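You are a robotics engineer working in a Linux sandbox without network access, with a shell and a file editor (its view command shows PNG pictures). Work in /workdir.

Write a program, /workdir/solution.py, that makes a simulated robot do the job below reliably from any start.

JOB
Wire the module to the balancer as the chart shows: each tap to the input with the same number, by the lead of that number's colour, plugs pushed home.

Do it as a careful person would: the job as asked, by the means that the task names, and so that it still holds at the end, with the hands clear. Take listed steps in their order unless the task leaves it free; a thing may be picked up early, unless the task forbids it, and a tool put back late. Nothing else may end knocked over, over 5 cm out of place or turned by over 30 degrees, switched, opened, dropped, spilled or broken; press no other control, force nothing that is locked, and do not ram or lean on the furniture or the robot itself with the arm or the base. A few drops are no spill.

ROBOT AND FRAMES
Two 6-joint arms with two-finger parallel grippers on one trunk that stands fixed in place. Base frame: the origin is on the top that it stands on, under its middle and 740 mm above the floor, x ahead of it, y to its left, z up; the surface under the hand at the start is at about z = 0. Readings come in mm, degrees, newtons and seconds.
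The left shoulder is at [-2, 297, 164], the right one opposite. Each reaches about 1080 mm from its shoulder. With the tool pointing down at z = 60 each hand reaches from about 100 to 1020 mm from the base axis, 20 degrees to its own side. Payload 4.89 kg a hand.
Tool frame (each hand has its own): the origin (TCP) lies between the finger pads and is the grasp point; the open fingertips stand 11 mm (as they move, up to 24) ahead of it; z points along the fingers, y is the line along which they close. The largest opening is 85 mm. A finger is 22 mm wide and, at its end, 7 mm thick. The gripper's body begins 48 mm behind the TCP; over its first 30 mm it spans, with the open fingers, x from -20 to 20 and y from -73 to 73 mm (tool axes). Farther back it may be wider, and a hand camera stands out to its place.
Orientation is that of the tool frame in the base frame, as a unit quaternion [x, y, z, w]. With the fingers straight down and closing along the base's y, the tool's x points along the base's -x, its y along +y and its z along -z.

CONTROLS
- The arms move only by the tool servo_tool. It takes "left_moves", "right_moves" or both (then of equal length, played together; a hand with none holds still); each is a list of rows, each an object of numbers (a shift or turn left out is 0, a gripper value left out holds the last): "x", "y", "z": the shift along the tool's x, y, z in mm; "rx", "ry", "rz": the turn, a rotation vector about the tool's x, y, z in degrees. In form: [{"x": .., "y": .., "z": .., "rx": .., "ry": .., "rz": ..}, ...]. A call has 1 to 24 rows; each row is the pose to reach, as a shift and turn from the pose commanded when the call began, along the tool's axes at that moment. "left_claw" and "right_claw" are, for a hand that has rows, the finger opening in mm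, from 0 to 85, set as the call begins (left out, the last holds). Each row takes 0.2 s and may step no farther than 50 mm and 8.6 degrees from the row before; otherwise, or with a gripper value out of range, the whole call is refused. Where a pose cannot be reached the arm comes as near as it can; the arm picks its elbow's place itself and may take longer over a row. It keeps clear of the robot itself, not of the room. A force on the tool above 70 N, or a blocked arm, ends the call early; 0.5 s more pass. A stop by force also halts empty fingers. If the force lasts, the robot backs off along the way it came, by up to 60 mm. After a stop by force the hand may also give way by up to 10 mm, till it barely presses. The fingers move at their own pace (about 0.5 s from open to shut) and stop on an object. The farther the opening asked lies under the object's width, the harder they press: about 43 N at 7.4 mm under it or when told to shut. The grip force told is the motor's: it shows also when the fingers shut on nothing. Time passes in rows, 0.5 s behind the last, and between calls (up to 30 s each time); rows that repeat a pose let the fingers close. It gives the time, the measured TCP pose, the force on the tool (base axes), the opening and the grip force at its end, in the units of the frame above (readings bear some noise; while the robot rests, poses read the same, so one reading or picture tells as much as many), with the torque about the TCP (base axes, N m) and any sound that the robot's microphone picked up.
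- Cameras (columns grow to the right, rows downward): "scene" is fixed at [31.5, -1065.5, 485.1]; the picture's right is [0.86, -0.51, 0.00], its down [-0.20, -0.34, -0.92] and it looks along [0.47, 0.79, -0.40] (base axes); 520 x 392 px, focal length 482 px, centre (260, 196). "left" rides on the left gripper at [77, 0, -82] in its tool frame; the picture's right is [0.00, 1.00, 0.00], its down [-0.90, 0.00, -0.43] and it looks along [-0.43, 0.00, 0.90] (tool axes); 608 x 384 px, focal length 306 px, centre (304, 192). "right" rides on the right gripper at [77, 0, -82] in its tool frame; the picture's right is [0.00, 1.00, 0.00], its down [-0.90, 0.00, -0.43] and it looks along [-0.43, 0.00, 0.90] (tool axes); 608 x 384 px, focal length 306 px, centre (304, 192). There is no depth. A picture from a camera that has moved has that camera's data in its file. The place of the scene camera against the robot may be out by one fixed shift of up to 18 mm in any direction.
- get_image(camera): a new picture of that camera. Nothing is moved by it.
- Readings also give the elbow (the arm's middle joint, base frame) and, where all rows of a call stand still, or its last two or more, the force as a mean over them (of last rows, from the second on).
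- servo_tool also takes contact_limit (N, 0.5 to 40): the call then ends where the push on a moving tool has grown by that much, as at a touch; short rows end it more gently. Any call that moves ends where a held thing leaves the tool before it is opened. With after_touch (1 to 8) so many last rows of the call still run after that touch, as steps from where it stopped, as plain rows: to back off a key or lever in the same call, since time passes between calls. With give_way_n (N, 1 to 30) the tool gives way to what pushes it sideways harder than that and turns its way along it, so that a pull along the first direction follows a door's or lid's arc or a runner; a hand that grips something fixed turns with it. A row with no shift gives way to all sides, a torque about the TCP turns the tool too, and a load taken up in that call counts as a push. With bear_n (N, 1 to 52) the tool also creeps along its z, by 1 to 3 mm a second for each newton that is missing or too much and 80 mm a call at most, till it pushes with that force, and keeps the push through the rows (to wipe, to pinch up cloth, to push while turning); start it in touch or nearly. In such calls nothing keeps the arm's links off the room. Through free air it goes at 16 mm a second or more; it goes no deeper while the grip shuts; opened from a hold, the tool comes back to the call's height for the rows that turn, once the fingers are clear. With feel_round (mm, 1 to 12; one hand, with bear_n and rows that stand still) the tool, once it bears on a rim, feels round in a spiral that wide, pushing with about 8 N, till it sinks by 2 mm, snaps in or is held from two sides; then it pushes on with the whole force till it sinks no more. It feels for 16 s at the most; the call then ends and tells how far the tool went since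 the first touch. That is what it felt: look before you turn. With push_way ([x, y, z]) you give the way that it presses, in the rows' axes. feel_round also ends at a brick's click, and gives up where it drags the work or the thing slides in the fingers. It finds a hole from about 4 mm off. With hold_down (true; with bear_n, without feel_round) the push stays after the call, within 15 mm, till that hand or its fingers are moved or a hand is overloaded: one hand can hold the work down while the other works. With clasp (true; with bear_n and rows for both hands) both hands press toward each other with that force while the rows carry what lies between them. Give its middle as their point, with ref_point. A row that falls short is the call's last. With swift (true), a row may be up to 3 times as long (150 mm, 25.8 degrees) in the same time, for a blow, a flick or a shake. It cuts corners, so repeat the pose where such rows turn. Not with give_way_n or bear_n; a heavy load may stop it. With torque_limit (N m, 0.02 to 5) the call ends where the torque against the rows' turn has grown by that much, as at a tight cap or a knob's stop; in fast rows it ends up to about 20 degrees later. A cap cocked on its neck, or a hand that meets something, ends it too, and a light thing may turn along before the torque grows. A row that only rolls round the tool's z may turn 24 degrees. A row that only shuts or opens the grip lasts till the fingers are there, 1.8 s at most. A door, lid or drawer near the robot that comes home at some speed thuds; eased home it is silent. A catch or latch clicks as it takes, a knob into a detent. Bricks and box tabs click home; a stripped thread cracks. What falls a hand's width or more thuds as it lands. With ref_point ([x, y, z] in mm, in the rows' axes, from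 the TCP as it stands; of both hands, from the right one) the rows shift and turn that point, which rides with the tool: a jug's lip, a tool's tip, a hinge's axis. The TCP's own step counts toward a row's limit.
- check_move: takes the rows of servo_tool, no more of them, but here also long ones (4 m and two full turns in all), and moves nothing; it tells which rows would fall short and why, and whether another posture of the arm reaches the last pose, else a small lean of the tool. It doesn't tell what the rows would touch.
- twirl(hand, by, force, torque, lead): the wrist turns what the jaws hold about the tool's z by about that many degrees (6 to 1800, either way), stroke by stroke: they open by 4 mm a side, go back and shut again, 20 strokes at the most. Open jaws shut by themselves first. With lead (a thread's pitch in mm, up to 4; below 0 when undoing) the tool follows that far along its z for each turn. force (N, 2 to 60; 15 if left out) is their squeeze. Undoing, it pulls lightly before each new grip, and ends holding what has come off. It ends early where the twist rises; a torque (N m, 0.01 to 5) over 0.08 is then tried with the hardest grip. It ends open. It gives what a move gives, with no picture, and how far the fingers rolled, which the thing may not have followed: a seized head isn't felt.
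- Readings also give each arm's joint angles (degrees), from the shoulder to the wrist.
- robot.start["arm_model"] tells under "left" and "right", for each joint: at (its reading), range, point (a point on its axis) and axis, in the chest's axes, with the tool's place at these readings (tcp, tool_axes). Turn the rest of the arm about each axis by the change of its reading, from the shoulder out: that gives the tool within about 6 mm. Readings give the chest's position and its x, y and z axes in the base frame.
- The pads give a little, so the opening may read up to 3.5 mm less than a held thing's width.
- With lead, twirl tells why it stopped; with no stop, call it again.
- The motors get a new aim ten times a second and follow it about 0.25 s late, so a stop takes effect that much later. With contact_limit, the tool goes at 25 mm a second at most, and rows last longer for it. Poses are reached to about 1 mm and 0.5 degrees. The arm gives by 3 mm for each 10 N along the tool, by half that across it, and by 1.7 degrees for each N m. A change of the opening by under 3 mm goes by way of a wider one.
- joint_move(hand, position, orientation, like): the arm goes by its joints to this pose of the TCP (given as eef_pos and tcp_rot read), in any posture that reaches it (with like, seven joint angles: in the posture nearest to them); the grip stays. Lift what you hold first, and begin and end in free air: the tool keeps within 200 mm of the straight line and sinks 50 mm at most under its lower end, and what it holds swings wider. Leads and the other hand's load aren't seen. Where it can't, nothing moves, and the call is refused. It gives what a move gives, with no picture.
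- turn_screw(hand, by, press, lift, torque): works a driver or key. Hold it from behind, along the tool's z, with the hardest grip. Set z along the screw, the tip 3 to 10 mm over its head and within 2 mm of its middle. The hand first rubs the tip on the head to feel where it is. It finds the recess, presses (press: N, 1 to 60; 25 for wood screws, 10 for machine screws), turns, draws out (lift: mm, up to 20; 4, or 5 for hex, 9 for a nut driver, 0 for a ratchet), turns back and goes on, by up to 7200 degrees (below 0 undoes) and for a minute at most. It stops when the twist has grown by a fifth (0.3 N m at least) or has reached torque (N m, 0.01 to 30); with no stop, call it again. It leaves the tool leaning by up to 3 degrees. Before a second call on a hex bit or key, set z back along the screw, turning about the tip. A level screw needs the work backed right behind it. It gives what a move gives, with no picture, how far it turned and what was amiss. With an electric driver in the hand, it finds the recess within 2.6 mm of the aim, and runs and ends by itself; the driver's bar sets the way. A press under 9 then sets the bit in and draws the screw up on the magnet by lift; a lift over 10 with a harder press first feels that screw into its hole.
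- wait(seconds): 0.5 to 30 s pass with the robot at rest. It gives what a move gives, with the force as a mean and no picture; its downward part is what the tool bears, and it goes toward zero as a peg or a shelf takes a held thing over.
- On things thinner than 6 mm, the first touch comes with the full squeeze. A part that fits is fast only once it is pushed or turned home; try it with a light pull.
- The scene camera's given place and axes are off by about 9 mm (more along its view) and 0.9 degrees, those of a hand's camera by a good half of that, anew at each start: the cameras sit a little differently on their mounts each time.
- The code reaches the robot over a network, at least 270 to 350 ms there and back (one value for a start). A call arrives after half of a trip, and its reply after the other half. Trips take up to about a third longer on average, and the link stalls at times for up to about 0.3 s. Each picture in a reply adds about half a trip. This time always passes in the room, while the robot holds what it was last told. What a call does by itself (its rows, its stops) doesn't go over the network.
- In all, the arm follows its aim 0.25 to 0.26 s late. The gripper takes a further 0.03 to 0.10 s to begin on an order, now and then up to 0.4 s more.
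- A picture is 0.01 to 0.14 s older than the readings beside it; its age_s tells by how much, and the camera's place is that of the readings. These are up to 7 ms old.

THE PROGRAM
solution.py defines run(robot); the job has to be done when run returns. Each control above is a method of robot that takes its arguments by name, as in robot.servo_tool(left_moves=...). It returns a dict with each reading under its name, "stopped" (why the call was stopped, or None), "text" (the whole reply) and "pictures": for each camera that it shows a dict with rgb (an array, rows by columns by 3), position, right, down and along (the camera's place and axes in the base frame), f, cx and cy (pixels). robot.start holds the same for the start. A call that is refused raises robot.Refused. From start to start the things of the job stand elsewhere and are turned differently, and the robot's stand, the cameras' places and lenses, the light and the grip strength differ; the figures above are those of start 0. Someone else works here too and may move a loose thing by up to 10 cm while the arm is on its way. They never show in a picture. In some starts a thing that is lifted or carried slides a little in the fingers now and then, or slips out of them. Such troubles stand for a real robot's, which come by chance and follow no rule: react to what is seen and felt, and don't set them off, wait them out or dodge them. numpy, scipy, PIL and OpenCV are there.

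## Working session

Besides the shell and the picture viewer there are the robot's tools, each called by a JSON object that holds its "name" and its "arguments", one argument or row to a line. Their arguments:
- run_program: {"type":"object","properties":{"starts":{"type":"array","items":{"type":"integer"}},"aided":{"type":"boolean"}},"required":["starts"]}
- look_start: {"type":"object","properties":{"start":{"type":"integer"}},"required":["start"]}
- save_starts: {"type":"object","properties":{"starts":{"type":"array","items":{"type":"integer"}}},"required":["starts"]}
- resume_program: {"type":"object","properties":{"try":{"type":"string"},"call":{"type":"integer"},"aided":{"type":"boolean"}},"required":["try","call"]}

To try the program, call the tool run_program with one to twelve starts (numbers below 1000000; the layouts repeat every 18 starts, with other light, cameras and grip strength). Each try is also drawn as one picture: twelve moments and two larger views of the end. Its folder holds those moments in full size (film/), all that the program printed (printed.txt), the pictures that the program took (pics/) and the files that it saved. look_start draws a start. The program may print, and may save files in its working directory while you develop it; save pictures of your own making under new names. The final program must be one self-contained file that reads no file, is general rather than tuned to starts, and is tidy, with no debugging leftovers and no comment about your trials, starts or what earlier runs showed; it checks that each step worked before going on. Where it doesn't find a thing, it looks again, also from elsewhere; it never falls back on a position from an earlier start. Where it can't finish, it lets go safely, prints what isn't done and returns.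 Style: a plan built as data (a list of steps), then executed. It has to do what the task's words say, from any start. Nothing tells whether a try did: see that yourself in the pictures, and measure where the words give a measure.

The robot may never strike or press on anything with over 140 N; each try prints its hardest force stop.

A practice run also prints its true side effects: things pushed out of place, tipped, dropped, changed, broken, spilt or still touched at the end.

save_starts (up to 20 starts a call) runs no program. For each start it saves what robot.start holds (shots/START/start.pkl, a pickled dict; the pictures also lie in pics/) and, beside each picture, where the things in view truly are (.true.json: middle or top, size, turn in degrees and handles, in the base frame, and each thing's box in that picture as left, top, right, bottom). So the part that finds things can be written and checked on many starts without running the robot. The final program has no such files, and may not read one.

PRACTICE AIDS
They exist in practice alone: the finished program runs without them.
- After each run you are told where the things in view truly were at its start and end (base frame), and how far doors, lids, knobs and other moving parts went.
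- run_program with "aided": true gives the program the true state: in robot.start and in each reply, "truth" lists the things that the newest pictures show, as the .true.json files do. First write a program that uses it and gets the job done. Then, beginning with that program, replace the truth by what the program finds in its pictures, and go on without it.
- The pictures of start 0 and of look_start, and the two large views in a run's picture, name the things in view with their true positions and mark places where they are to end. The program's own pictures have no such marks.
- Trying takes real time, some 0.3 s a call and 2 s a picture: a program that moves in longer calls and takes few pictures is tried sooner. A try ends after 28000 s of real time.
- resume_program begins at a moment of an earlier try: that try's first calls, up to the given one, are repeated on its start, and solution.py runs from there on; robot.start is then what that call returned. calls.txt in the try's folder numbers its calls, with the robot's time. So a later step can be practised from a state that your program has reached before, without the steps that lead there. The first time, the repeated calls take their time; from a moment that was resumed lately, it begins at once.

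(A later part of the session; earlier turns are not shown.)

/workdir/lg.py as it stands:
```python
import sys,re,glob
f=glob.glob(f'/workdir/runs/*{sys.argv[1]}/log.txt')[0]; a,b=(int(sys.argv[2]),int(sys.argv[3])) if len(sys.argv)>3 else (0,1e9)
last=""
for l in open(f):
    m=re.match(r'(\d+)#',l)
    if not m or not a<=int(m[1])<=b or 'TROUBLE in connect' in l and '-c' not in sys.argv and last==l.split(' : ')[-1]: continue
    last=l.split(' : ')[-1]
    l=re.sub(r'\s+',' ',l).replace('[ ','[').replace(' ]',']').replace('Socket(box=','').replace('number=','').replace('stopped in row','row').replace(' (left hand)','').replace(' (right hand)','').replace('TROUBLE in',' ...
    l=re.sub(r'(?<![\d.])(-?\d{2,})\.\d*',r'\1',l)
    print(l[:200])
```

{"name": "run_program", "arguments": {
  "starts": [1,2,3,5,8,9,12]
}}

```text
start 1: the program ran to its end; ended at 625 s after 323 calls; force stops 0; side effects: none; picture: runs/026_start1/film.png
truly, at the start (base frame, mm): black lead middle [288.0, 301.0, 16.0]; black plug middle [430.0, 251.0, 31.0], turned 90.0 degrees; black plug middle [164.0, 235.0, 7.0], turned 8.0 degrees; brown lead middle [287.0, 331.0, 15.0]; brown plug middle [430.0, 293.0, 31.0], turned 90.0 degrees; red lead middle [269.0, 188.0, 10.0]; red plug middle [356.0, 199.0, 7.0], turned 41.0 degrees; red plug middle [151.0, 150.0, 7.0], turned -149.0 degrees; orange lead middle [298.0, 238.0, 12.0]; orange plug middle [430.0, 209.0, 31.0], turned 90.0 degrees; orange plug middle [185.0, 183.0, 31.0], turned 57.0 degrees; yellow lead middle [377.0, -319.0, 19.0]; yellow plug middle [501.0, -306.0, 7.0], turned 117.0 degrees; yellow plug middle [210.0, -309.0, 31.0], turned 90.0 degrees; green lead middle [318.0, -304.0, 11.0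]; green plug middle [397.0, -316.0, 12.0], turned -63.0 degrees
truly, at the end (base frame, mm): black lead middle [288.0, 301.0, 16.0]; black plug middle [430.0, 251.0, 31.0], turned 90.0 degrees; black plug middle [164.0, 235.0, 7.0], turned 8.0 degrees; brown lead middle [287.0, 331.0, 15.0]; brown plug middle [430.0, 293.0, 31.0], turned 90.0 degrees; brown plug middle [150.0, 283.0, 8.0], turned 55.0 degrees; red lead middle [269.0, 188.0, 10.0]; red plug middle [356.0, 199.0, 7.0], turned 41.0 degrees; red plug middle [151.0, 150.0, 7.0], turned -149.0 degrees; orange lead middle [298.0, 238.0, 12.0]; orange plug middle [430.0, 209.0, 31.0], turned 90.0 degrees; orange plug middle [185.0, 183.0, 31.0], turned 57.0 degrees; yellow lead middle [377.0, -321.0, 19.0]; yellow plug middle [501.0, -307.0, 7.0], turned 125.0 degrees; yellow plug middle [210.0, -309.0, 31.0], turned 86.0 degrees; green lead middle [341.0, -308.0, 14.0]
dev time limit

start 2: the program ran to its end; ended at 230 s after 121 calls; force stops 0; side effects: none; picture: runs/026_start2/film.png
truly, at the start (base frame, mm): black lead middle [402.0, 141.0, 15.0]; black plug middle [530.0, 90.0, 7.0], turned 61.0 degrees; black plug middle [236.0, 93.0, 31.0], turned 129.0 degrees; brown lead middle [255.0, 162.0, 5.0]; brown plug middle [373.0, 85.0, 10.0], turned 92.0 degrees; brown plug middle [103.0, 160.0, 7.0], turned -22.0 degrees; red lead middle [407.0, 64.0, 13.0]; red plug middle [538.0, -7.0, 8.0], turned 161.0 degrees; red plug middle [303.0, 39.0, 7.0], turned 160.0 degrees; orange lead middle [314.0, 104.0, 19.0]; orange plug middle [480.0, 59.0, 31.0], turned 90.0 degrees; orange plug middle [215.0, 50.0, 12.0], turned -87.0 degrees; yellow lead middle [413.0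, -466.0, 24.0]; yellow plug middle [543.0, -459.0, 7.0], turned 5.0 degrees; green lead middle [275.0, -349.0, 42.0]; blue lead middle [329.0, -660.0, 5.0]
truly, at the end (base frame, mm): black lead middle [402.0, 141.0, 15.0]; black plug middle [530.0, 90.0, 7.0], turned 61.0 degrees; black plug middle [236.0, 93.0, 31.0], turned 129.0 degrees; brown lead middle [255.0, 162.0, 5.0]; brown plug middle [373.0, 85.0, 10.0], turned 92.0 degrees; brown plug middle [103.0, 160.0, 7.0], turned -22.0 degrees; red lead middle [407.0, 64.0, 13.0]; red plug middle [538.0, -7.0, 8.0], turned 161.0 degrees; red plug middle [303.0, 39.0, 7.0], turned 160.0 degrees; orange lead middle [314.0, 104.0, 19.0]; orange plug middle [480.0, 59.0, 31.0], turned 90.0 degrees; orange plug middle [215.0, 50.0, 12.0], turned -87.0 degrees; yellow lead middle [494.0, -399.0, 8.0]; yellow plug middle [560.0, -467.0, 7.0], turned 169.0 degrees; yellow plug middle [371.0, -418.0, 21.0], turned -72.0 degrees; green lead middle [275.0, -349.0, 42.0]

start 3: the program ran to its end; ended at 622 s after 308 calls; force stops 0; side effects: none; picture: runs/026_start3/film.png
truly, at the start (base frame, mm): black lead middle [446.0, 332.0, 22.0]; black plug middle [564.0, 306.0, 7.0], turned -160.0 degrees; black plug middle [260.0, 301.0, 31.0], turned 90.0 degrees; brown lead middle [403.0, 402.0, 8.0]; brown plug middle [485.0, 419.0, 8.0], turned 7.0 degrees; red lead middle [424.0, 182.0, 4.0]; red plug middle [487.0, 171.0, 10.0], turned -26.0 degrees; red plug middle [343.0, 79.0, 7.0], turned 68.0 degrees; orange lead middle [401.0, 321.0, 15.0]; orange plug middle [545.0, 285.0, 7.0], turned -176.0 degrees; orange plug middle [260.0, 259.0, 31.0], turned 89.0 degrees; yellow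 lead middle [406.0, -256.0, 21.0]; yellow plug middle [531.0, -272.0, 7.0], turned -167.0 degrees; yellow plug middle [223.0, -257.0, 14.0], turned -60.0 degrees; green lead middle [377.0, -213.0, 21.0]; green plug middle [541.0, -188.0, 8.0], turned -133.0 degrees
truly, at the end (base frame, mm): black plug middle [564.0, 306.0, 7.0], turned -160.0 degrees; red lead middle [424.0, 182.0, 4.0]; red plug middle [343.0, 79.0, 7.0], turned 68.0 degrees; orange lead middle [401.0, 321.0, 15.0]; orange plug middle [545.0, 285.0, 7.0], turned -176.0 degrees; yellow lead middle [406.0, -255.0, 23.0]; yellow plug middle [530.0, -272.0, 7.0], turned 178.0 degrees; yellow plug middle [222.0, -258.0, 18.0], turned -89.0 degrees; green lead middle [378.0, -211.0, 21.0]; green plug middle [542.0, -188.0, 8.0], turned -133.0 degrees; green plug middle [245.0, -155.0, 8.0], turned 1.0 degrees; blue lead middle [365.0, -421.0, 6.0]; blue plug middle [526.0, -434.0, 7.0], turned -24.0 degrees; blue plug middle [232.0, -403.0, 7.0], turned -136.0 degrees; white lead middle [345.0, -299.0, 6.0]; white plug middle [379.0, -295.0, 21.0], turned 97.0 degrees
dev time limit

start 5: the program ran to its end; ended at 429 s after 193 calls; force stops 0; side effects: none; picture: runs/026_start5/film.png
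truly, at the start (base frame, mm): black lead middle [320.0, 410.0, 12.0]; black plug middle [430.0, 351.0, 31.0], turned 90.0 degrees; black plug middle [210.0, 351.0, 31.0], turned 90.0 degrees; brown lead middle [383.0, 424.0, 10.0]; brown plug middle [490.0, 370.0, 7.0], turned -149.0 degrees; brown plug middle [210.0, 393.0, 31.0], turned 90.0 degrees; red lead middle [367.0, 302.0, 18.0]; red plug middle [359.0, 233.0, 8.0], turned -35.0 degrees; red plug middle [263.0, 280.0, 7.0], turned 25.0 degrees; orange lead middle [370.0, 322.0, 18.0]; orange plug middle [504.0, 297.0, 7.0], turned -111.0 degrees; orange plug middle [210.0, 309.0, 31.0], turned 90.0 degrees; yellow lead middle [271.0, -248.0, 21.0]; yellow plug middle [430.0, -209.0, 31.0], turned 90.0 degrees; yellow plug middle [131.0, -208.0, 7.0], turned -20.0 degrees; green lead middle [272.0, -205.0, 20.0]
truly, at the end (base frame, mm): black lead middle [320.0, 410.0, 12.0]; black plug middle [430.0, 351.0, 31.0], turned 90.0 degrees; black plug middle [210.0, 351.0, 31.0], turned 90.0 degrees; brown lead middle [383.0, 424.0, 10.0]; brown plug middle [490.0, 370.0, 7.0], turned -149.0 degrees; brown plug middle [210.0, 393.0, 31.0], turned 90.0 degrees; red lead middle [367.0, 302.0, 18.0]; red plug middle [359.0, 233.0, 8.0], turned -35.0 degrees; red plug middle [263.0, 280.0, 7.0], turned 25.0 degrees; orange lead middle [370.0, 322.0, 18.0]; orange plug middle [504.0, 297.0, 7.0], turned -111.0 degrees; orange plug middle [210.0, 309.0, 31.0], turned 90.0 degrees; yellow lead middle [279.0, -273.0, 21.0]; yellow plug middle [430.0, -209.0, 31.0], turned 102.0 degrees; yellow plug middle [136.0, -257.0, 7.0], turned -23.0 degrees; green lead middle [275.0, -207.0, 19.0]

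start 8: the program ran to its end; ended at 625 s after 326 calls; force stops 0; side effects: none; picture: runs/026_start8/film.png
truly, at the start (base frame, mm): black lead middle [384.0, 354.0, 13.0]; black plug middle [516.0, 309.0, 17.0], turned 27.0 degrees; black plug middle [260.0, 301.0, 31.0], turned 90.0 degrees; brown lead middle [366.0, 348.0, 12.0]; brown plug middle [482.0, 400.0, 9.0], turned -32.0 degrees; brown plug middle [186.0, 292.0, 8.0], turned 9.0 degrees; red lead middle [434.0, 221.0, 11.0]; red plug middle [530.0, 183.0, 7.0], turned -115.0 degrees; red plug middle [392.0, 196.0, 7.0], turned 104.0 degrees; orange lead middle [395.0, 260.0, 24.0]; orange plug middle [543.0, 282.0, 7.0], turned -169.0 degrees; orange plug middle [228.0, 237.0, 25.0], turned 0.0 degrees; yellow lead middle [418.0, -312.0, 23.0]; yellow plug middle [543.0, -281.0, 7.0], turned -149.0 degrees; yellow plug middle [260.0, -259.0, 31.0], turned 90.0 degrees; green lead middle [437.0, -207.0, 29.0]
truly, at the end (base frame, mm): black lead middle [384.0, 354.0, 12.0]; black plug middle [515.0, 312.0, 25.0], turned 16.0 degrees; black plug middle [260.0, 301.0, 31.0], turned 90.0 degrees; brown lead middle [366.0, 348.0, 12.0]; brown plug middle [482.0, 400.0, 8.0], turned -33.0 degrees; brown plug middle [186.0, 292.0, 8.0], turned 9.0 degrees; red lead middle [434.0, 221.0, 11.0]; red plug middle [530.0, 183.0, 7.0], turned -115.0 degrees; red plug middle [393.0, 195.0, 7.0], turned 105.0 degrees; orange lead middle [393.0, 259.0, 23.0]; orange plug middle [540.0, 275.0, 7.0], turned -180.0 degrees; orange plug middle [227.0, 238.0, 25.0], turned -4.0 degrees; yellow lead middle [418.0, -312.0, 23.0]; yellow plug middle [543.0, -281.0, 7.0], turned -149.0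 degrees; yellow plug middle [260.0, -259.0, 31.0], turned 90.0 degrees; green lead middle [437.0, -207.0, 29.0]
dev time limit

start 9: the program ran to its end; ended at 278 s after 146 calls; force stops 1, the hardest at 70 N; side effects: none; picture: runs/026_start9/film.png
truly, at the start (base frame, mm): black lead middle [336.0, 245.0, 16.0]; black plug middle [480.0, 201.0, 31.0], turned 90.0 degrees; black plug middle [191.0, 181.0, 8.0], turned 30.0 degrees; brown lead middle [247.0, 227.0, 16.0]; brown plug middle [363.0, 125.0, 10.0], turned 128.0 degrees; brown plug middle [116.0, 279.0, 7.0], turned -80.0 degrees; red lead middle [359.0, 116.0, 24.0]; red plug middle [523.0, 122.0, 8.0], turned 126.0 degrees; orange lead middle [370.0, 218.0, 12.0]; orange plug middle [480.0, 159.0, 31.0], turned 90.0 degrees; orange plug middle [260.0, 159.0, 31.0], turned 90.0 degrees; yellow lead middle [370.0, -418.0, 12.0]; yellow plug middle [480.0, -359.0, 31.0], turned 90.0 degrees; yellow plug middle [260.0, -359.0, 31.0], turned 90.0 degrees; green lead middle [416.0, -284.0, 18.0]; green plug middle [568.0, -338.0, 7.0], turned 108.0 degrees
truly, at the end (base frame, mm): black lead middle [336.0, 245.0, 16.0]; black plug middle [480.0, 201.0, 31.0], turned 90.0 degrees; black plug middle [191.0, 181.0, 8.0], turned 30.0 degrees; brown lead middle [247.0, 227.0, 16.0]; brown plug middle [363.0, 125.0, 10.0], turned 128.0 degrees; red lead middle [359.0, 116.0, 24.0]; red plug middle [523.0, 122.0, 8.0], turned 126.0 degrees; orange lead middle [370.0, 218.0, 12.0]; orange plug middle [480.0, 159.0, 31.0], turned 90.0 degrees; orange plug middle [260.0, 159.0, 31.0], turned 90.0 degrees; yellow lead middle [370.0, -418.0, 12.0]; yellow plug middle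 [480.0, -359.0, 31.0], turned 90.0 degrees; yellow plug middle [260.0, -359.0, 31.0], turned 90.0 degrees; green lead middle [416.0, -284.0, 18.0]; green plug middle [568.0, -338.0, 7.0], turned 108.0 degrees; green plug middle [316.0, -262.0, 7.0], turned -39.0 degrees

start 12: the program ran to its end; ended at 308 s after 166 calls; force stops 0; side effects: none; picture: runs/026_start12/film.png
truly, at the start (base frame, mm): black lead middle [298.0, 507.0, 17.0]; black plug middle [480.0, 501.0, 31.0], turned 90.0 degrees; brown lead middle [354.0, 637.0, 5.0]; brown plug middle [526.0, 622.0, 7.0], turned 152.0 degrees; brown plug middle [211.0, 621.0, 7.0], turned -74.0 degrees; red lead middle [301.0, 458.0, 12.0]; red plug middle [371.0, 375.0, 7.0], turned 145.0 degrees; orange lead middle [311.0, 468.0, 21.0]; orange plug middle [480.0, 459.0, 31.0], turned 90.0 degrees; orange plug middle [214.0, 466.0, 9.0], turned -91.0 degrees; yellow lead middle [314.0, -86.0, 22.0]; yellow plug middle [480.0, -59.0, 31.0], turned 90.0 degrees; yellow plug middle [184.0, -62.0, 7.0], turned 83.0 degrees; green lead middle [333.0, 35.0, 23.0]; green plug middle [451.0, 8.0, 16.0], turned -36.0 degrees; green plug middle [192.0, 76.0, 7.0], turned 91.0 degrees
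truly, at the end (base frame, mm): black lead middle [298.0, 507.0, 17.0]; black plug middle [480.0, 501.0, 31.0], turned 90.0 degrees; brown lead middle [354.0, 637.0, 5.0]; brown plug middle [526.0, 622.0, 7.0], turned 152.0 degrees; brown plug middle [211.0, 621.0, 7.0], turned -74.0 degrees; red lead middle [301.0, 458.0, 12.0]; red plug middle [371.0, 375.0, 7.0], turned 145.0 degrees; red plug middle [176.0, 407.0, 7.0], turned 4.0 degrees; orange lead middle [311.0, 468.0, 21.0]; orange plug middle [480.0, 459.0, 31.0], turned 90.0 degrees; orange plug middle [214.0, 466.0, 9.0], turned -91.0 degrees; yellow lead middle [315.0, -88.0, 21.0]; yellow plug middle [480.0, -59.0, 31.0], turned 94.0 degrees; green lead middle [300.0, 12.0, 16.0]; green plug middle [388.0, -36.0, 25.0], turned 120.0 degrees; green plug middle [197.0, 66.0, 8.0], turned 59.0 degrees
```

```bash
cd /workdir; for s in 1 2 3 5; do echo "=== $s"; python3 lg.py 026_start$s 50 700 | grep -vE "PRINT|locate|study|!! free|#[0-9]+ free" | cut -c1-140 ; done
```

```text
=== 1
57#39 fit green [16, 17, 18] [395 -323 15] q 0.91 lead 0.08 pin z -0.42 boot z 0.23 root -3.9 
57#39 seize ends right merit -6.45 open 40 slant 12 wound 42 -162  
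71#45 . r [386 -322 32] F [-0.8, -0.2, -3.3] w 33 row 4: LIMIT 
72#46 comes up False w 33 
72#46 set_on left over 16 
76#49 mounted [-24 5.1 22] F [-8.6 -1.8 -3.1] w 33 view 20 
95#62 fit green [23, 24, 25] [393 -326 17] q 0.87 lead 0.06 pin z -0.49 boot z 0.15 root -2.45 
95#62 seize ends left merit -7.42 open 40 slant 49 wound -121 -1  
119#72 . l [377 -320 34] F [0.4, 0.8, -2.7] w 32 row 4: LIMIT 
120#73 comes up False w 32 
120#73 set_on left over 0.0 
124#76 mounted [-18 2.2 23] F [-0.9 2.7 -1.9] w 32 view 27 
128#77 . l [423 -321 54] F [0.1, -0.3, -0.2] w 40 heard: thud 
151#90 fit green [30, 31, 32] [393 -327 18] q 0.89 lead 0.04 pin z -0.51 boot z 0.15 root -2.2 
151#90 seize ends left merit -7.72 open 40 slant 50 wound -86 -31  
164#93 . l [347 -311 60] F [0.1, 0.8, 0.4] w 40 row 1: LIMIT 
167#95 !! seize : the fingers met something on the way in 
186#106 fit green [35, 36, 37] [393 -327 18] q 0.91 lead 0.05 pin z -0.52 boot z 0.17 root -2.06 
186#106 seize ends right merit -4.25 open 40 slant 29 wound -82 -34  
202#113 . r [381 -321 41] F [0.9, 3.0, -2.2] w 32 row 6: LIMIT 
203#114 comes up False w 32 
203#114 set_on left over 15 
207#117 mounted [-22 2.3 24] F [3.6 9. -0.8] w 32 view 39 
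232#130 fit green [42, 43, 44] [393 -327 20] q 0.87 lead 0.04 pin z -0.58 boot z 0.12 root -1.95 
232#130 seize ends right merit -3.57 open 40 slant 48 wound -85 -31  
254#138 . r [379 -316 39] F [-1.5, 0.7, -2.8] w 32 row 4: LIMIT 
255#139 comes up False w 32 
255#139 set_on left over 60 
257#142 mounted [-33 2.7 15] F [-4.6 -3.1 4.2] w 32 view 46 
281#155 fit green [49, 50, 51] [393 -328 19] q 0.88 lead 0.04 pin z -0.55 boot z 0.15 root -1.9 
281#155 seize ends right merit -2.97 open 40 slant 40 wound -83 -31  
298#162 . r [380 -314 39] F [0.9, -1.2, -3.0] w 31 row 4: LIMIT 
299#163 comes up False w 31 
299#163 set_on left over 83 
302#166 mounted [-36 1. 9.8] F [-1.3 -1.6 -0.2] w 31 view 53 
328#180 fit green [56, 57, 58] [393 -328 19] q 0.9 lead 0.04 pin z -0.55 boot z 0.16 root -1.91 
328#180 seize ends right merit -3.48 open 40 slant 47 wound -85 -29  
344#186 . r [380 -316 43] F [-0.9, 1.6, -3.0] w 31 row 6: LIMIT 
345#187 comes up False w 31 
345#187 set_on left over 62 
348#190 mounted [-33 0.9 14] F [-3. 3.1 0.] w 31 view 60 
372#203 fit green [63, 64, 65] [393 -328 19] q 0.9 lead 0.08 pin z -0.55 boot z 0.19 root -1.81 
372#203 seize ends right merit -4.19 open 40 slant 40 wound -111 -1  
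392#212 . r [378 -317 39] F [-0.9, -0.4, -4.1] w 32 row 5: LIMIT 
393#213 comes up False w 32 
393#213 set_on left over 78 
396#216 mounted [-35 0.8 10] F [0. -1.7 2.2] w 32 view 67 
422#230 fit green [70, 71, 72] [393 -327 19] q 0.91 lead 0.04 pin z -0.54 boot z 0.15 root -2.03 
422#230 seize ends left merit -4.85 open 40 slant 21 wound -84 -32  
442#238 . l [383 -321 43] F [0.3, 3.7, -2.8] w 33 row 5: LIMIT 
443#239 comes up False w 33 
443#239 set_on left over 31 
447#242 mounted [-25 1.1 23] F [2.3 7.9 0.8] w 33 view 74 
450#243 . l [412 -320 54] F [-0.6, -0.1, -0.1] w 40 heard: thud 
480#256 fit green [77, 78, 79] [393 -328 19] q 0.89 lead 0.04 pin z -0.55 boot z 0.15 root -2.02 
480#256 seize ends left merit -7.97 open 40 slant 50 wound -85 -30  
506#266 . l [373 -323 43] F [0.0, 2.9, -4.3] w 31 row 9: LIMIT 
507#267 comes up False w 31 
507#267 set_on left over 0.0 
511#270 mounted [-19 3.1 28] F [4.2 1.5 -3.8] w 31 view 81 
536#283 fit green [84, 85, 86] [393 -328 19] q 0.9 lead 0.07 pin z -0.54 boot z 0.1 root -2.07 
536#283 seize ends left merit -7.77 open 40 slant 50 wound -116 -2  
550#286 . l [343 -313 62] F [0.1, 0.3, 2.0] w 39 row 1: LIMIT 
553#288 !! seize : the fingers met something on the way in 
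578#299 fit green [89, 90, 91] [393 -328 19] q 0.9 lead 0.05 pin z -0.54 boot z 0.14 root -1.9 
578#299 seize ends right merit -3.71 open 40 slant 17 wound -115 -1  
595#307 . r [381 -325 36] F [-2.7, 0.1, -2.7] w 32 row 6: LIMIT 
596#308 comes up False w 32 
596#308 set_on left over 38 
600#311 mounted [-27 2.6 22] F [-3. 1.5 1.3] w 32 view 93 
603#312 . r [402 -323 51] F [0.3, 0.7, -0.2] w 40 heard: thud 
609#317 module True [0.9 1.4 0.3] 
625#323 cpu 132 MB 219 
=== 2
67#40 fit yellow [16, 17, 18] [227 -470 9.3] q 0.88 lead 0.03 pin z 0.11 boot z 0.01 root -6.16 
67#40 seize ends right merit 9.59 open 40 slant 36 wound 0 6  
84#48 . r [224 -468 58] F [0.1, 0.2, 0.2] w 0.0 row 16: LIMIT 
84#48 give_up 
101#61 fit yellow [21, 22, 23] [227 -474 18] q 0.82 lead 0.01 pin z 0.14 boot z 0.03 root -3.57 
104#63 fit yellow [21, 22, 23, 24] [227 -474 18] q 0.79 lead 0.01 pin z 0.16 boot z -0.07 root -5.63 
108#64 . r [219 -556 90] F [-0.1, -0.4, -0.6] w 85 right hand out of reach, approached as far as the arm can: row 1 (row 1: the arm would me
109#65 . r [220 -556 92] F [0.5, 0.1, 0.1] w 85 right hand out of reach, approached as far as the arm can: row 1 (row 1: the arm would meet 
110#66 . r [220 -556 92] F [0.1, -0.4, 0.3] w 85 right hand out of reach, approached as far as the arm can: row 1 (row 1: the arm would meet
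111#67 . r [220 -556 92] F [0.0, -0.5, -0.7] w 85 right hand out of reach, approached as far as the arm can: row 1 (row 1: the arm would mee
112#68 . r [220 -556 92] F [-0.7, 0.2, 0.1] w 85 right hand out of reach, approached as far as the arm can: row 1 (row 1: the arm would meet
113#69 . r [220 -556 92] F [-1.2, 0.1, -0.5] w 85 right hand out of reach, approached as far as the arm can: row 1 (row 1: the arm would mee
116#71 fit yellow [21, 22, 23, 24, 25] [227 -474 18] q 0.81 lead 0.02 pin z 0.16 boot z -0.08 root -5.68 
116#71 seize ends left merit 9.78 open 40 slant 9.2 wound 0 20  
142#83 . l [214 -475 54] F [3.2, 1.4, -3.6] w 32 row 13: LIMIT 
144#84 comes up False w 32 
144#84 set_on left over 7.7 
147#87 mounted [-28 6.2 23] F [5.5 1.4 -4.2] w 32 view 27 
173#100 fit yellow [30, 31, 32] [230 -475 30] q 0.75 lead 0.06 pin z 0.25 boot z -0.67 root -2.58 
173#100 seize sides right merit 0.26 open 22 slant 49 wound 15 65  
188#106 . r [231 -486 44] F [-2.8, -0.9, -5.1] w 12 row 4: LIMIT 
189#107 comes up False w 12 
189#107 ways [array([-0., 1., 0.]), array([0., -1., -0.])] local [-30 4.4 18] 
189#107 work_free [array([-0., 1., 0.]), array([0., -1., -0.])] 12 
194#110 slack from [-1.4 8.7 4.7] to [2. 0.4 -2.8] at [239 -471 51] w 12 view 33 
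204#112 comes up True w 13 
204#112 put_down [363 -419 3.] 
220#116 RESULT yellow FREED 
229#121 cpu 30 MB 221 
=== 3
62#39 fit white [16, 17, 18] [449 -327 9.6] q 0.89 lead 0.03 pin z 0.1 boot z 0.36 root -6.13 
62#39 seize ends right merit -3.36 open 40 slant 24 wound -153 15  
75#45 . r [435 -329 31] F [-0.3, 0.0, -3.7] w 31 row 4: LIMIT 
76#46 comes up False w 31 
76#46 set_on left over 7.8 
80#49 mounted [-21 -47 24] F [3.9 -0.2 -0.5] w 31 view 20 
98#62 fit white [23, 24, 25] [451 -328 30] q 0.77 lead 0.02 pin z 0.12 boot z 0.7 root 18 
101#64 fit white [23, 24, 25, 26] [451 -328 30] q 0.82 lead 0.02 pin z 0.12 boot z 0.68 root 18 
104#66 fit white [23, 24, 25, 26, 27] [451 -328 30] q 0.81 lead 0.02 pin z 0.12 boot z 0.67 root 18 
104#66 seize sides left merit 11 open 22 slant 41 wound -143 -65  
128#74 . l [444 -330 44] F [-0.2, -1.6, -5.1] w 13 row 5: LIMIT 
129#75 comes up False w 13 
129#75 ways [array([-0., -1., -0.]), array([0., 1., 0.])] local [-28 -48 18] 
129#75 work_free [array([-0., -1., -0.]), array([0., 1., 0.])] 13 
135#78 slack from [7.7 -1.3 -0.9] to [2.8 -1.1 -0.7] at [452 -322 50] w 13 view 28 
141#79 . l [450 -376 62] F [0.4, -0.2, -0.8] w 0.0 row 17: the held thing left the tool 
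141#79 !! work_free : the plug slipped in the left hand 
141#79 give_up 
163#93 fit white [31, 32, 33] [454 -332 33] q 0.83 lead 0.01 pin z 0.04 boot z -0.83 root -4.7 
167#95 fit white [31, 32, 33, 34] [454 -333 32] q 0.85 lead 0.02 pin z 0.04 boot z -0.84 root -5.07 
174#97 fit white [31, 32, 33, 34, 35] [454 -333 33] q 0.87 lead 0.02 pin z 0.03 boot z -0.86 root -5.27 
174#97 seize sides left merit 15 open 22 slant 46 wound -163 75  
197#105 . l [438 -331 44] F [-1.4, 4.7, -1.6] w 13 row 5: LIMIT 
198#106 comes up False w 13 
198#106 ways [array([0., 1., 0.]), array([-0., -1., -0.])] local [-25 -52 21] 
198#106 work_free [array([0., 1., 0.]), array([-0., -1., -0.])] 13 
202#109 slack from [-2.8 11 1.6] to [1.1 0.3 -1.9] at [443 -326 50] w 13 view 36 
214#111 comes up True w 13 
214#111 put_down [366 -296 3.] 
228#116 RESULT white FREED 
256#130 fit yellow [39, 40, 41] [225 -248 11] q 0.84 lead 0.08 pin z 0.28 boot z 0.23 root -0.36 
256#130 seize ends right merit -0.54 open 40 slant 15 wound -17 -10  
281#141 . r [213 -237 33] F [0.1, -0.1, -2.7] w 32 row 4: LIMIT 
282#142 comes up False w 32 
282#142 set_on left over 24 
287#145 mounted [-27 30 20] F [-3. -4.3 -0.9] w 32 view 43 
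316#158 fit yellow [46, 47, 48] [224 -249 12] q 0.81 lead 0.03 pin z 0.39 boot z 0.2 root -0.4 
316#158 seize ends right merit 4.01 open 40 slant 25 wound 2 -27  
335#167 . r [215 -236 37] F [-1.1, 0.2, -3.4] w 32 row 5: LIMIT 
336#168 comes up False w 32 
336#168 set_on left over 16 
341#171 mounted [-26 29 21] F [0.1 -1.1 4.3] w 32 view 50 
344#172 . r [250 -243 50] F [-0.1, -0.2, -0.2] w 39 heard: thud 
370#185 fit yellow [53, 54, 55] [224 -250 13] q 0.7 lead 0.04 pin z 0.44 boot z 0.19 root -0.47 
370#185 seize ends right merit 9.92 open 40 slant 28 wound 5 -29  
389#192 . r [215 -237 38] F [0.4, 0.2, -5.1] w 32 row 5: LIMIT 
390#193 comes up False w 32 
390#193 set_on left over 15 
394#196 mounted [-26 29 21] F [0.6 0. -1.8] w 32 view 57 
418#209 fit yellow [60, 61, 62] [224 -250 13] q 0.81 lead 0.03 pin z 0.46 boot z 0.18 root -0.54 
418#209 seize ends right merit 4.36 open 40 slant 29 wound 2 -24  
436#217 . r [219 -237 37] F [-0.1, 0.0, -4.1] w 32 row 5: LIMIT 
437#218 comes up False w 32 
437#218 set_on left over 62 
439#221 mounted [-34 30 9.] F [-2.1 -2.6 1.] w 32 view 64 
467#236 fit yellow [67, 68, 69] [224 -250 13] q 0.77 lead 0.08 pin z 0.47 boot z 0.15 root -0.43 
467#236 seize ends right merit 9.79 open 40 slant 30 wound 6 -26  
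485#244 . r [219 -238 38] F [0.3, 2.2, -4.6] w 32 row 4: LIMIT 
486#245 comes up False w 32 
486#245 set_on left over 68 
490#248 mounted [-35 30 6.9] F [-1.9 1.3 -0.9] w 32 view 71 
522#262 fit yellow [74, 75, 76] [224 -250 13] q 0.8 lead 0.04 pin z 0.46 boot z 0.17 root -0.57 
522#262 seize ends right merit 10 open 40 slant 29 wound -7 -13  
543#270 . r [216 -237 35] F [-2.1, -1.0, -2.8] w 32 row 3: LIMIT 
544#271 comes up False w 32 
544#271 set_on left over 55 
547#274 mounted [-33 30 11] F [-9.8 -4.5 4.8] w 32 view 78 
578#288 fit yellow [81, 82, 83] [224 -250 13] q 0.77 lead 0.09 pin z 0.47 boot z 0.15 root -0.46 
578#288 seize ends right merit 9.8 open 40 slant 30 wound 6 -25  
603#299 . r [215 -236 35] F [-0.2, -0.8, -3.8] w 32 row 4: LIMIT 
604#300 comes up False w 32 
604#300 set_on left over 15 
610#303 mounted [-27 31 21] F [-2.2 -6.2 1.4] w 32 view 85 
614#304 . r [248 -240 51] F [0.8, -0.2, 0.4] w 40 heard: thud 
622#308 cpu 124 MB 232 
=== 5
68#42 fit white [17, 18, 19] [177 -263 10] q 0.66 lead 0.03 pin z 0.11 boot z 0.31 root -3.04 
68#42 seize ends left merit -4.49 open 40 slant 6.6 wound -18 -13 anchor [430 -251 40] 
80#47 . l [171 -259 38] F [0.8, 0.7, -4.2] w 32 row 5: LIMIT 
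81#48 comes up False w 32 
81#48 set_on left over 30 
84#51 mounted [-27 -33 18] F [2.5 0.7 -4.5] w 32 view 21 
87#52 . l [202 -264 48] F [-0.2, 0.8, 0.9] w 39 heard: thud 
120#68 fit white [24, 25, 26] [177 -261 12] q 0.68 lead 0.03 pin z 0.34 boot z 0.11 root -2.77 
120#68 seize ends right merit -18 open 40 slant 22 wound -22 -2 anchor [430 -251 40] 
139#76 . r [168 -250 37] F [1.2, 1.8, -6.1] w 32 row 5: LIMIT 
140#77 comes up False w 32 
140#77 set_on left over 7.57 
144#80 mounted [-22 -32 22] F [3.6 -4.3 -10] w 32 view 28 
147#81 . r [206 -259 51] F [0.5, -1.4, 0.4] w 39 heard: thud 
178#96 fit white [31, 32, 33] [177 -261 12] q 0.78 lead 0.04 pin z 0.38 boot z 0.1 root -2.72 
178#96 seize ends right merit -6.87 open 40 slant 25 wound -22 -2 anchor [430 -251 40] 
195#102 . r [168 -250 36] F [0.7, 0.8, -4.2] w 32 row 5: LIMIT 
196#103 comes up False w 32 
196#103 set_on left over 7.51 
201#106 mounted [-22 -32 21] F [2. -5.7 -4.7] w 32 view 35 
233#121 fit white [38, 39, 40] [177 -261 12] q 0.8 lead 0.03 pin z 0.38 boot z 0.21 root -2.58 
233#121 connect 
233#121 !! connect : its plug cannot be taken where it lies 
264#133 fit white [43, 44, 45] [429 -250 39] q 0.35 lead 0.04 pin z -1.0 boot z 0.04 root 8.15 
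264#133 connect 
264#133 seize top left merit 3.24 open 23 slant 3.65 wound 30 -35  
281#140 lift 
283#141 tow [177 -261 12] 
283#141 noway left [624 -200 110] from [431 -251 86] 
283#141 noway left [624 -200 110] from [431 -251 86] 
283#141 noway left [624 -200 110] from [431 -251 86] 
291#142 . l [554 -267 120] F [-6.3, -0.4, -1.3] w 13 row 5: LIMIT 
291#142 !! tow : the left hand was stopped on its way 
291#142 put_down [316 -170 3.] 
312#147 !! connect : the left hand was stopped on its way 
335#158 fit white [48, 49, 50] [312 -153 6.9] q 0.79 lead 0.07 pin z 0.02 boot z -0.17 root 87 
335#158 connect 
335#158 seize pin right merit 3.08 open 17 slant 0.0 wound 74 -27  
347#163 lift 
349#164 tow [177 -261 12] 
349#164 noway right [624 -200 110] from [341 -150 56] 
349#164 noway right [624 -200 110] from [341 -150 56] 
349#164 noway right [624 -200 110] from [341 -150 56] 
365#165 . r [556 -209 143] F [-7.6, -0.7, -1.8] w 3.9 row 11: LIMIT 
365#165 !! tow : the right hand was stopped on its way 
365#165 put_down [92 -138 3.] 
368#166 . r [560 -207 197] F [-0.2, 0.4, 0.5] w 0.0 heard: thud row 2: the held thing left the tool 
368#166 !! put_down : the right hand was stopped on its way 
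368#166 give_up 
389#179 fit white [53, 54, 55] [528 -201 6.3] q 0.82 lead 0.07 pin z 0.02 boot z 0.03 root 72 
389#179 connect 
389#179 seize pin right merit 2.48 open 17 slant 0.0 wound 12 29  
403#183 lift 
406#184 tow [177 -261 12] 
406#184 noway right [624 -200 110] from [550 -219 55] 
406#184 noway right [624 -200 110] from [550 -219 55] 
406#184 noway right [624 -200 110] from [550 -219 55] 
410#185 . r [566 -226 105] F [-3.7, -0.7, -0.4] w 4.2 row 3: LIMIT 
410#185 !! tow : the right hand was stopped on its way 
410#185 put_down [556 -298 3.] 
422#189 !! connect : the right hand was stopped on its way 
422#189 RESULT white NOT freed 
429#193 cpu 57 MB 216 
```

```bash
cd /workdir && for s in 8 9 12; do echo "=== $s"; python3 lg.py 026_start$s 50 700 | grep -vE "PRINT|locate|study|!! free|#[0-9]+ free" | cut -c1-140 ; done
```

```text
=== 8
56#39 fit black [16, 17, 18] [516 317 16] q 0.71 lead 0.02 pin z 0.05 boot z -0.05 root -2.02 
60#41 fit black [16, 17, 18, 19] [516 317 16] q 0.74 lead 0.03 pin z 0.05 boot z -0.07 root -1.82 
60#41 seize ends left merit 9.0 open 40 slant 36 wound -6 -9 anchor [259 300 40] 
74#47 . l [529 317 46] F [-0.1, 0.6, -2.0] w 32 row 6: LIMIT 
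76#48 comes up False w 32 
76#48 set_on left over 0.0 
80#51 mounted [23 39 23] F [-0.6 5.4 2.1] w 32 view 21 
99#64 fit black [24, 25, 26] [515 319 22] q 0.82 lead 0.04 pin z -0.06 boot z -0.28 root -1.43 
99#64 seize ends right merit 10 open 40 slant 3.41 wound -3 -22 anchor [259 300 40] 
117#72 . r [520 319 49] F [0.5, 1.1, -3.9] w 32 row 5: LIMIT 
118#73 comes up False w 32 
118#73 set_on left over 7.7 
122#76 mounted [24 40 23] F [0.6 2.8 -0.5] w 32 view 28 
125#78 . r [476 320 63] F [0.5, -0.4, 0.5] w 40 right hand out of reach, approached as far as the arm can: row 1 (row 1: the arm would meet 
141#89 fit black [31, 32, 33] [515 319 22] q 0.79 lead 0.03 pin z -0.06 boot z -0.29 root -1.54 
141#89 seize ends right merit 10 open 40 slant 3.52 wound -3 -22 anchor [259 300 40] 
163#98 . r [519 317 48] F [0.5, -0.6, -3.1] w 32 row 4: LIMIT 
164#99 comes up False w 32 
164#99 set_on left over 7.58 
168#102 mounted [24 41 22] F [2. 0.6 0.] w 32 view 35 
171#103 . r [486 320 52] F [-0.8, -0.4, 0.1] w 40 heard: thud 
172#104 . r [474 320 63] F [0.3, 0.6, 0.6] w 40 right hand out of reach, approached as far as the arm can: row 2 (row 2: the arm would meet 
192#116 fit black [38, 39, 40] [515 320 22] q 0.81 lead 0.03 pin z -0.06 boot z -0.28 root -1.51 
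192#116 seize ends left merit 9.63 open 40 slant 24 wound -2 -22 anchor [259 300 40] 
208#123 . l [517 316 56] F [-2.4, 0.8, -4.1] w 32 row 8: LIMIT 
210#124 comes up False w 31 
210#124 set_on left over 0.0 
213#127 mounted [22 42 24] F [-3.9 0.8 1.6] w 31 view 42 
240#140 fit black [45, 46, 47] [515 320 23] q 0.77 lead 0.01 pin z -0.08 boot z -0.32 root -1.42 
247#142 fit black [45, 46, 47, 48] [515 320 25] q 0.66 lead 0.03 pin z -0.12 boot z -0.32 root -1.76 
247#142 seize ends left merit 8.71 open 40 slant 48 wound -13 -11 anchor [259 300 40] 
261#148 . l [537 317 40] F [-1.8, -0.6, -1.9] w 32 row 5: LIMIT 
263#149 comes up False w 32 
263#149 set_on left over 0.0 
267#152 mounted [20 41 25] F [-4.6 -1.8 -5.3] w 32 view 50 
305#171 fit black [56, 57, 58] [514 321 26] q 0.64 lead 0.05 pin z -0.08 boot z -0.3 root -2.42 
305#171 seize ends right merit 8.64 open 40 slant 12 wound -10 -10 anchor [259 300 40] 
326#179 . r [528 320 40] F [-0.2, -0.8, -2.1] w 31 row 4: LIMIT 
328#180 comes up False w 31 
328#180 set_on left over 0.0 
331#183 mounted [20 42 24] F [-3.9 0.1 0.7] w 31 view 60 
371#202 fit black [66, 67, 68] [513 320 28] q 0.65 lead 0.04 pin z -0.17 boot z -0.46 root -1.59 
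371#202 seize ends right merit 10 open 40 slant 5.04 wound -12 -18 anchor [259 300 40] 
394#211 . r [508 319 58] F [-2.9, -1.2, -3.6] w 31 row 7: LIMIT 
395#212 comes up False w 31 
395#212 set_on left over 0.0 
398#215 mounted [22 41 25] F [-0.8 0.2 -1.9] w 31 view 70 
402#217 . r [449 318 81] F [0.9, -0.2, -1.0] w 39 right hand out of reach, approached as far as the arm can: row 3 (row 3: the arm would mee
437#234 fit black [76, 77, 78] [513 320 27] q 0.64 lead 0.04 pin z -0.16 boot z -0.37 root -2.24 
437#234 seize ends right merit 9.82 open 40 slant 0.0 wound -12 -12 anchor [259 300 40] 
458#242 . r [509 322 52] F [0.0, -0.7, -4.3] w 32 row 5: LIMIT 
459#243 comes up False w 32 
459#243 set_on left over 0.0 
463#246 mounted [19 42 25] F [0.7 -1.3 -0.7] w 32 view 80 
468#247 . r [479 324 48] F [-0.4, 0.3, -0.5] w 39 heard: thud 
469#248 . r [449 324 69] F [0.1, -0.5, 0.0] w 39 right hand out of reach, approached as far as the arm can: row 3 (row 3: the arm would meet
489#260 fit black [83, 84, 85] [514 321 26] q 0.74 lead 0.01 pin z -0.13 boot z -0.47 root -1.02 
494#262 fit black [83, 84, 85, 86] [514 321 25] q 0.77 lead 0.01 pin z -0.11 boot z 0.92 root 18 
498#264 fit black [83, 84, 85, 86, 87] [513 321 26] q 0.65 lead 0.05 pin z -0.14 boot z -0.54 root -0.6 
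498#264 seize ends right merit 8.19 open 40 slant 14 wound 8 -36  
518#273 . r [529 320 40] F [1.4, -0.9, -4.2] w 31 row 4: LIMIT 
519#274 comes up False w 31 
519#274 set_on left over 0.0 
524#277 mounted [22 43 24] F [7.4 -4. -0.3] w 31 view 89 
566#297 fit black [95, 96, 97] [514 320 26] q 0.73 lead 0.02 pin z -0.11 boot z -0.39 root -1.6 
572#299 fit black [95, 96, 97, 98] [514 320 26] q 0.73 lead 0.03 pin z -0.14 boot z -0.4 root -1.57 
572#299 seize ends left merit 7.77 open 40 slant 48 wound -18 -8 anchor [259 300 40] 
591#306 . l [516 318 50] F [-0.4, 1.2, -3.5] w 32 row 4: LIMIT 
592#307 comes up False w 32 
592#307 set_on left over 0.0 
595#310 mounted [21 41 24] F [1.6 1. 0.7] w 32 view 100 
615#323 fit black [103, 104, 105] [514 321 25] q 0.74 lead 0.01 pin z -0.1 boot z -0.35 root -1.76 
620#325 fit black [103, 104, 105, 106] [514 320 27] q 0.66 lead 0.02 pin z -0.16 boot z -0.45 root -1.21 
625#326 cpu 135 MB 230 
=== 9
54#39 fit blue [16, 17, 18] [509 -426 12] q 0.92 lead 0.05 pin z -0.1 boot z 0.36 root -6.45 
54#39 seize ends right merit -1.11 open 40 slant 48 wound 73 -55 anchor [259 -443 40] 
68#46 . r [528 -427 31] F [3.5, -0.8, -0.9] w 31 row 4: LIMIT 
69#47 comes up False w 31 
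69#47 set_on left over 15 
73#50 mounted [20 -45 20] F [-6.2 0.5 9.1] w 31 view 20 
92#63 fit blue [23, 24, 25] [500 -423 33] q 0.88 lead 0.06 pin z -0.03 boot z -0.82 root -4.54 
92#63 seize sides right merit 16 open 22 slant 34 wound 29 -64 anchor [259 -443 40] 
108#71 . r [512 -421 46] F [3.6, -0.7, -0.3] w 13 row 2: LIMIT 
109#72 comes up False w 13 
109#72 ways [array([0., -1., -0.])] local [20 -42 21] 
109#72 work_free [array([0., -1., -0.])] 13 
116#75 slack from [-8.7 3. 0.8] to [-1.4 3.1 -1.6] at [493 -430 54] w 13 view 26 
120#76 . r [495 -459 63] F [0.1, -3.5, 3.5] w 16 row 13: the force on the tool passed its limit at 70 N (the readings are from after the sto
120#76 !! work_free : the plug slipped in the right hand 
120#76 give_up 
121#77 . r [495 -461 62] F [0.6, -2.7, 4.5] w 16 row 3: LIMIT 
152#92 fit blue [29, 30, 31] [495 -438 42] q 0.91 lead 0.11 pin z -0.38 boot z -0.86 root 0.55 
152#92 connect 
152#92 seize top right merit -3.41 open 23 slant 38 wound -49 -34 anchor [259 -443 40] 
171#100 . r [508 -417 72] F [2.5, 1.6, 4.8] w 19 row 3: LIMIT 
173#102 !! seize : the fingers met something on the way in 
197#115 fit blue [34, 35, 36] [501 -437 39] q 0.92 lead 0.12 pin z -0.22 boot z -0.77 root 0.05 
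197#115 seize sides right merit 20 open 22 slant 37 wound -26 -47 anchor [259 -443 40] 
214#119 . r [524 -432 65] F [-0.6, 0.0, 0.5] w 18 row 1: LIMIT 
217#121 !! seize : the fingers met something on the way in 
239#134 fit blue [39, 40, 41] [501 -436 38] q 0.89 lead 0.05 pin z -0.19 boot z -0.77 root 0.36 
239#134 seize sides right merit 20 open 22 slant 39 wound -23 -48 anchor [259 -443 40] 
260#141 shut right sides 18 
267#143 !! seize : the fingers shut to 18 mm 
267#143 RESULT blue NOT freed 
278#146 cpu 36 MB 214 
=== 12
62#40 fit green [16, 17, 18] [446 -0.8 15] q 0.86 lead 0.01 pin z -0.07 boot z 0.22 root -3.71 
66#42 fit green [16, 17, 18, 19] [446 -0.8 15] q 0.9 lead 0.05 pin z -0.07 boot z 0.29 root -3.6 
66#42 seize ends right merit -5.83 open 40 slant 24 wound -19 -151  
78#47 . r [455 -2.7 39] F [0.5, -0.3, -3.2] w 32 row 4: LIMIT 
79#48 comes up False w 32 
79#48 set_on left over 52 
82#50 . r [463 -4.9 45] F [-0.1, 1.1, 1.1] w 32 row 6: LIMIT 
82#51 mounted [-32 81 17] F [-0.1 1.1 1.1] w 32 view 21 
103#64 fit green [24, 25, 26] [446 1.5 23] q 0.81 lead 0.04 pin z -0.12 boot z 0.04 root -1.11 
103#64 seize ends right merit -1.84 open 40 slant 13 wound -24 -168  
118#69 . r [453 1.5 52] F [0.0, -1.5, 1.0] w 40 row 5: LIMIT 
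119#70 shut right ends 2.1 
122#72 !! seize : the fingers shut to 2.1 mm 
139#83 fit green [29, 30, 31] [447 -11 27] q 0.82 lead 0.03 pin z 0.12 boot z -0.21 root 0.95 
139#83 seize ends right merit -1.92 open 40 slant 6.86 wound -10 -159  
159#91 . r [435 -12 55] F [3.2, 1.8, -3.9] w 33 row 9: LIMIT 
160#92 comes up False w 33 
160#92 set_on left over 0.0 
163#95 mounted [-24 67 29] F [0.1 0.4 -1.4] w 33 view 33 
185#109 fit green [36, 37, 38] [448 -13 27] q 0.84 lead 0.07 pin z 0.31 boot z -0.11 root 3.69 
185#109 seize ends right merit 4.71 open 40 slant 39 wound -24 -135  
206#117 . r [430 -20 57] F [0.2, -0.2, 0.0] w 0.1 row 9: LIMIT 
206#117 give_up 
227#131 fit green [41, 42, 43] [448 -13 25] q 0.87 lead 0.12 pin z 0.47 boot z -0.1 root 3.98 
227#131 seize ends right merit 6.49 open 40 slant 28 wound -76 -85  
240#137 . r [441 -24 50] F [0.2, 0.0, -2.4] w 32 row 4: LIMIT 
241#138 comes up False w 32 
241#138 set_on left over 7.52 
246#140 . r [470 -21 61] F [0.4, 0.2, -0.1] w 0.2 row 9: the held thing left the tool 
246#141 mounted [-24 66 30] F [0.4 0.2 -0.1] w 0.2 view 45 
267#154 fit green [48, 49, 50] [444 -17 17] q 0.81 lead 0.22 pin z 0.94 boot z 0.15 root 4.94 
267#154 seize sides right merit 7.22 open 22 slant 50 wound -31 -38  
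286#159 comes up True w 12 
286#159 put_down [386 -40 3.] 
302#163 RESULT green FREED 
308#166 cpu 45 MB 215 
```

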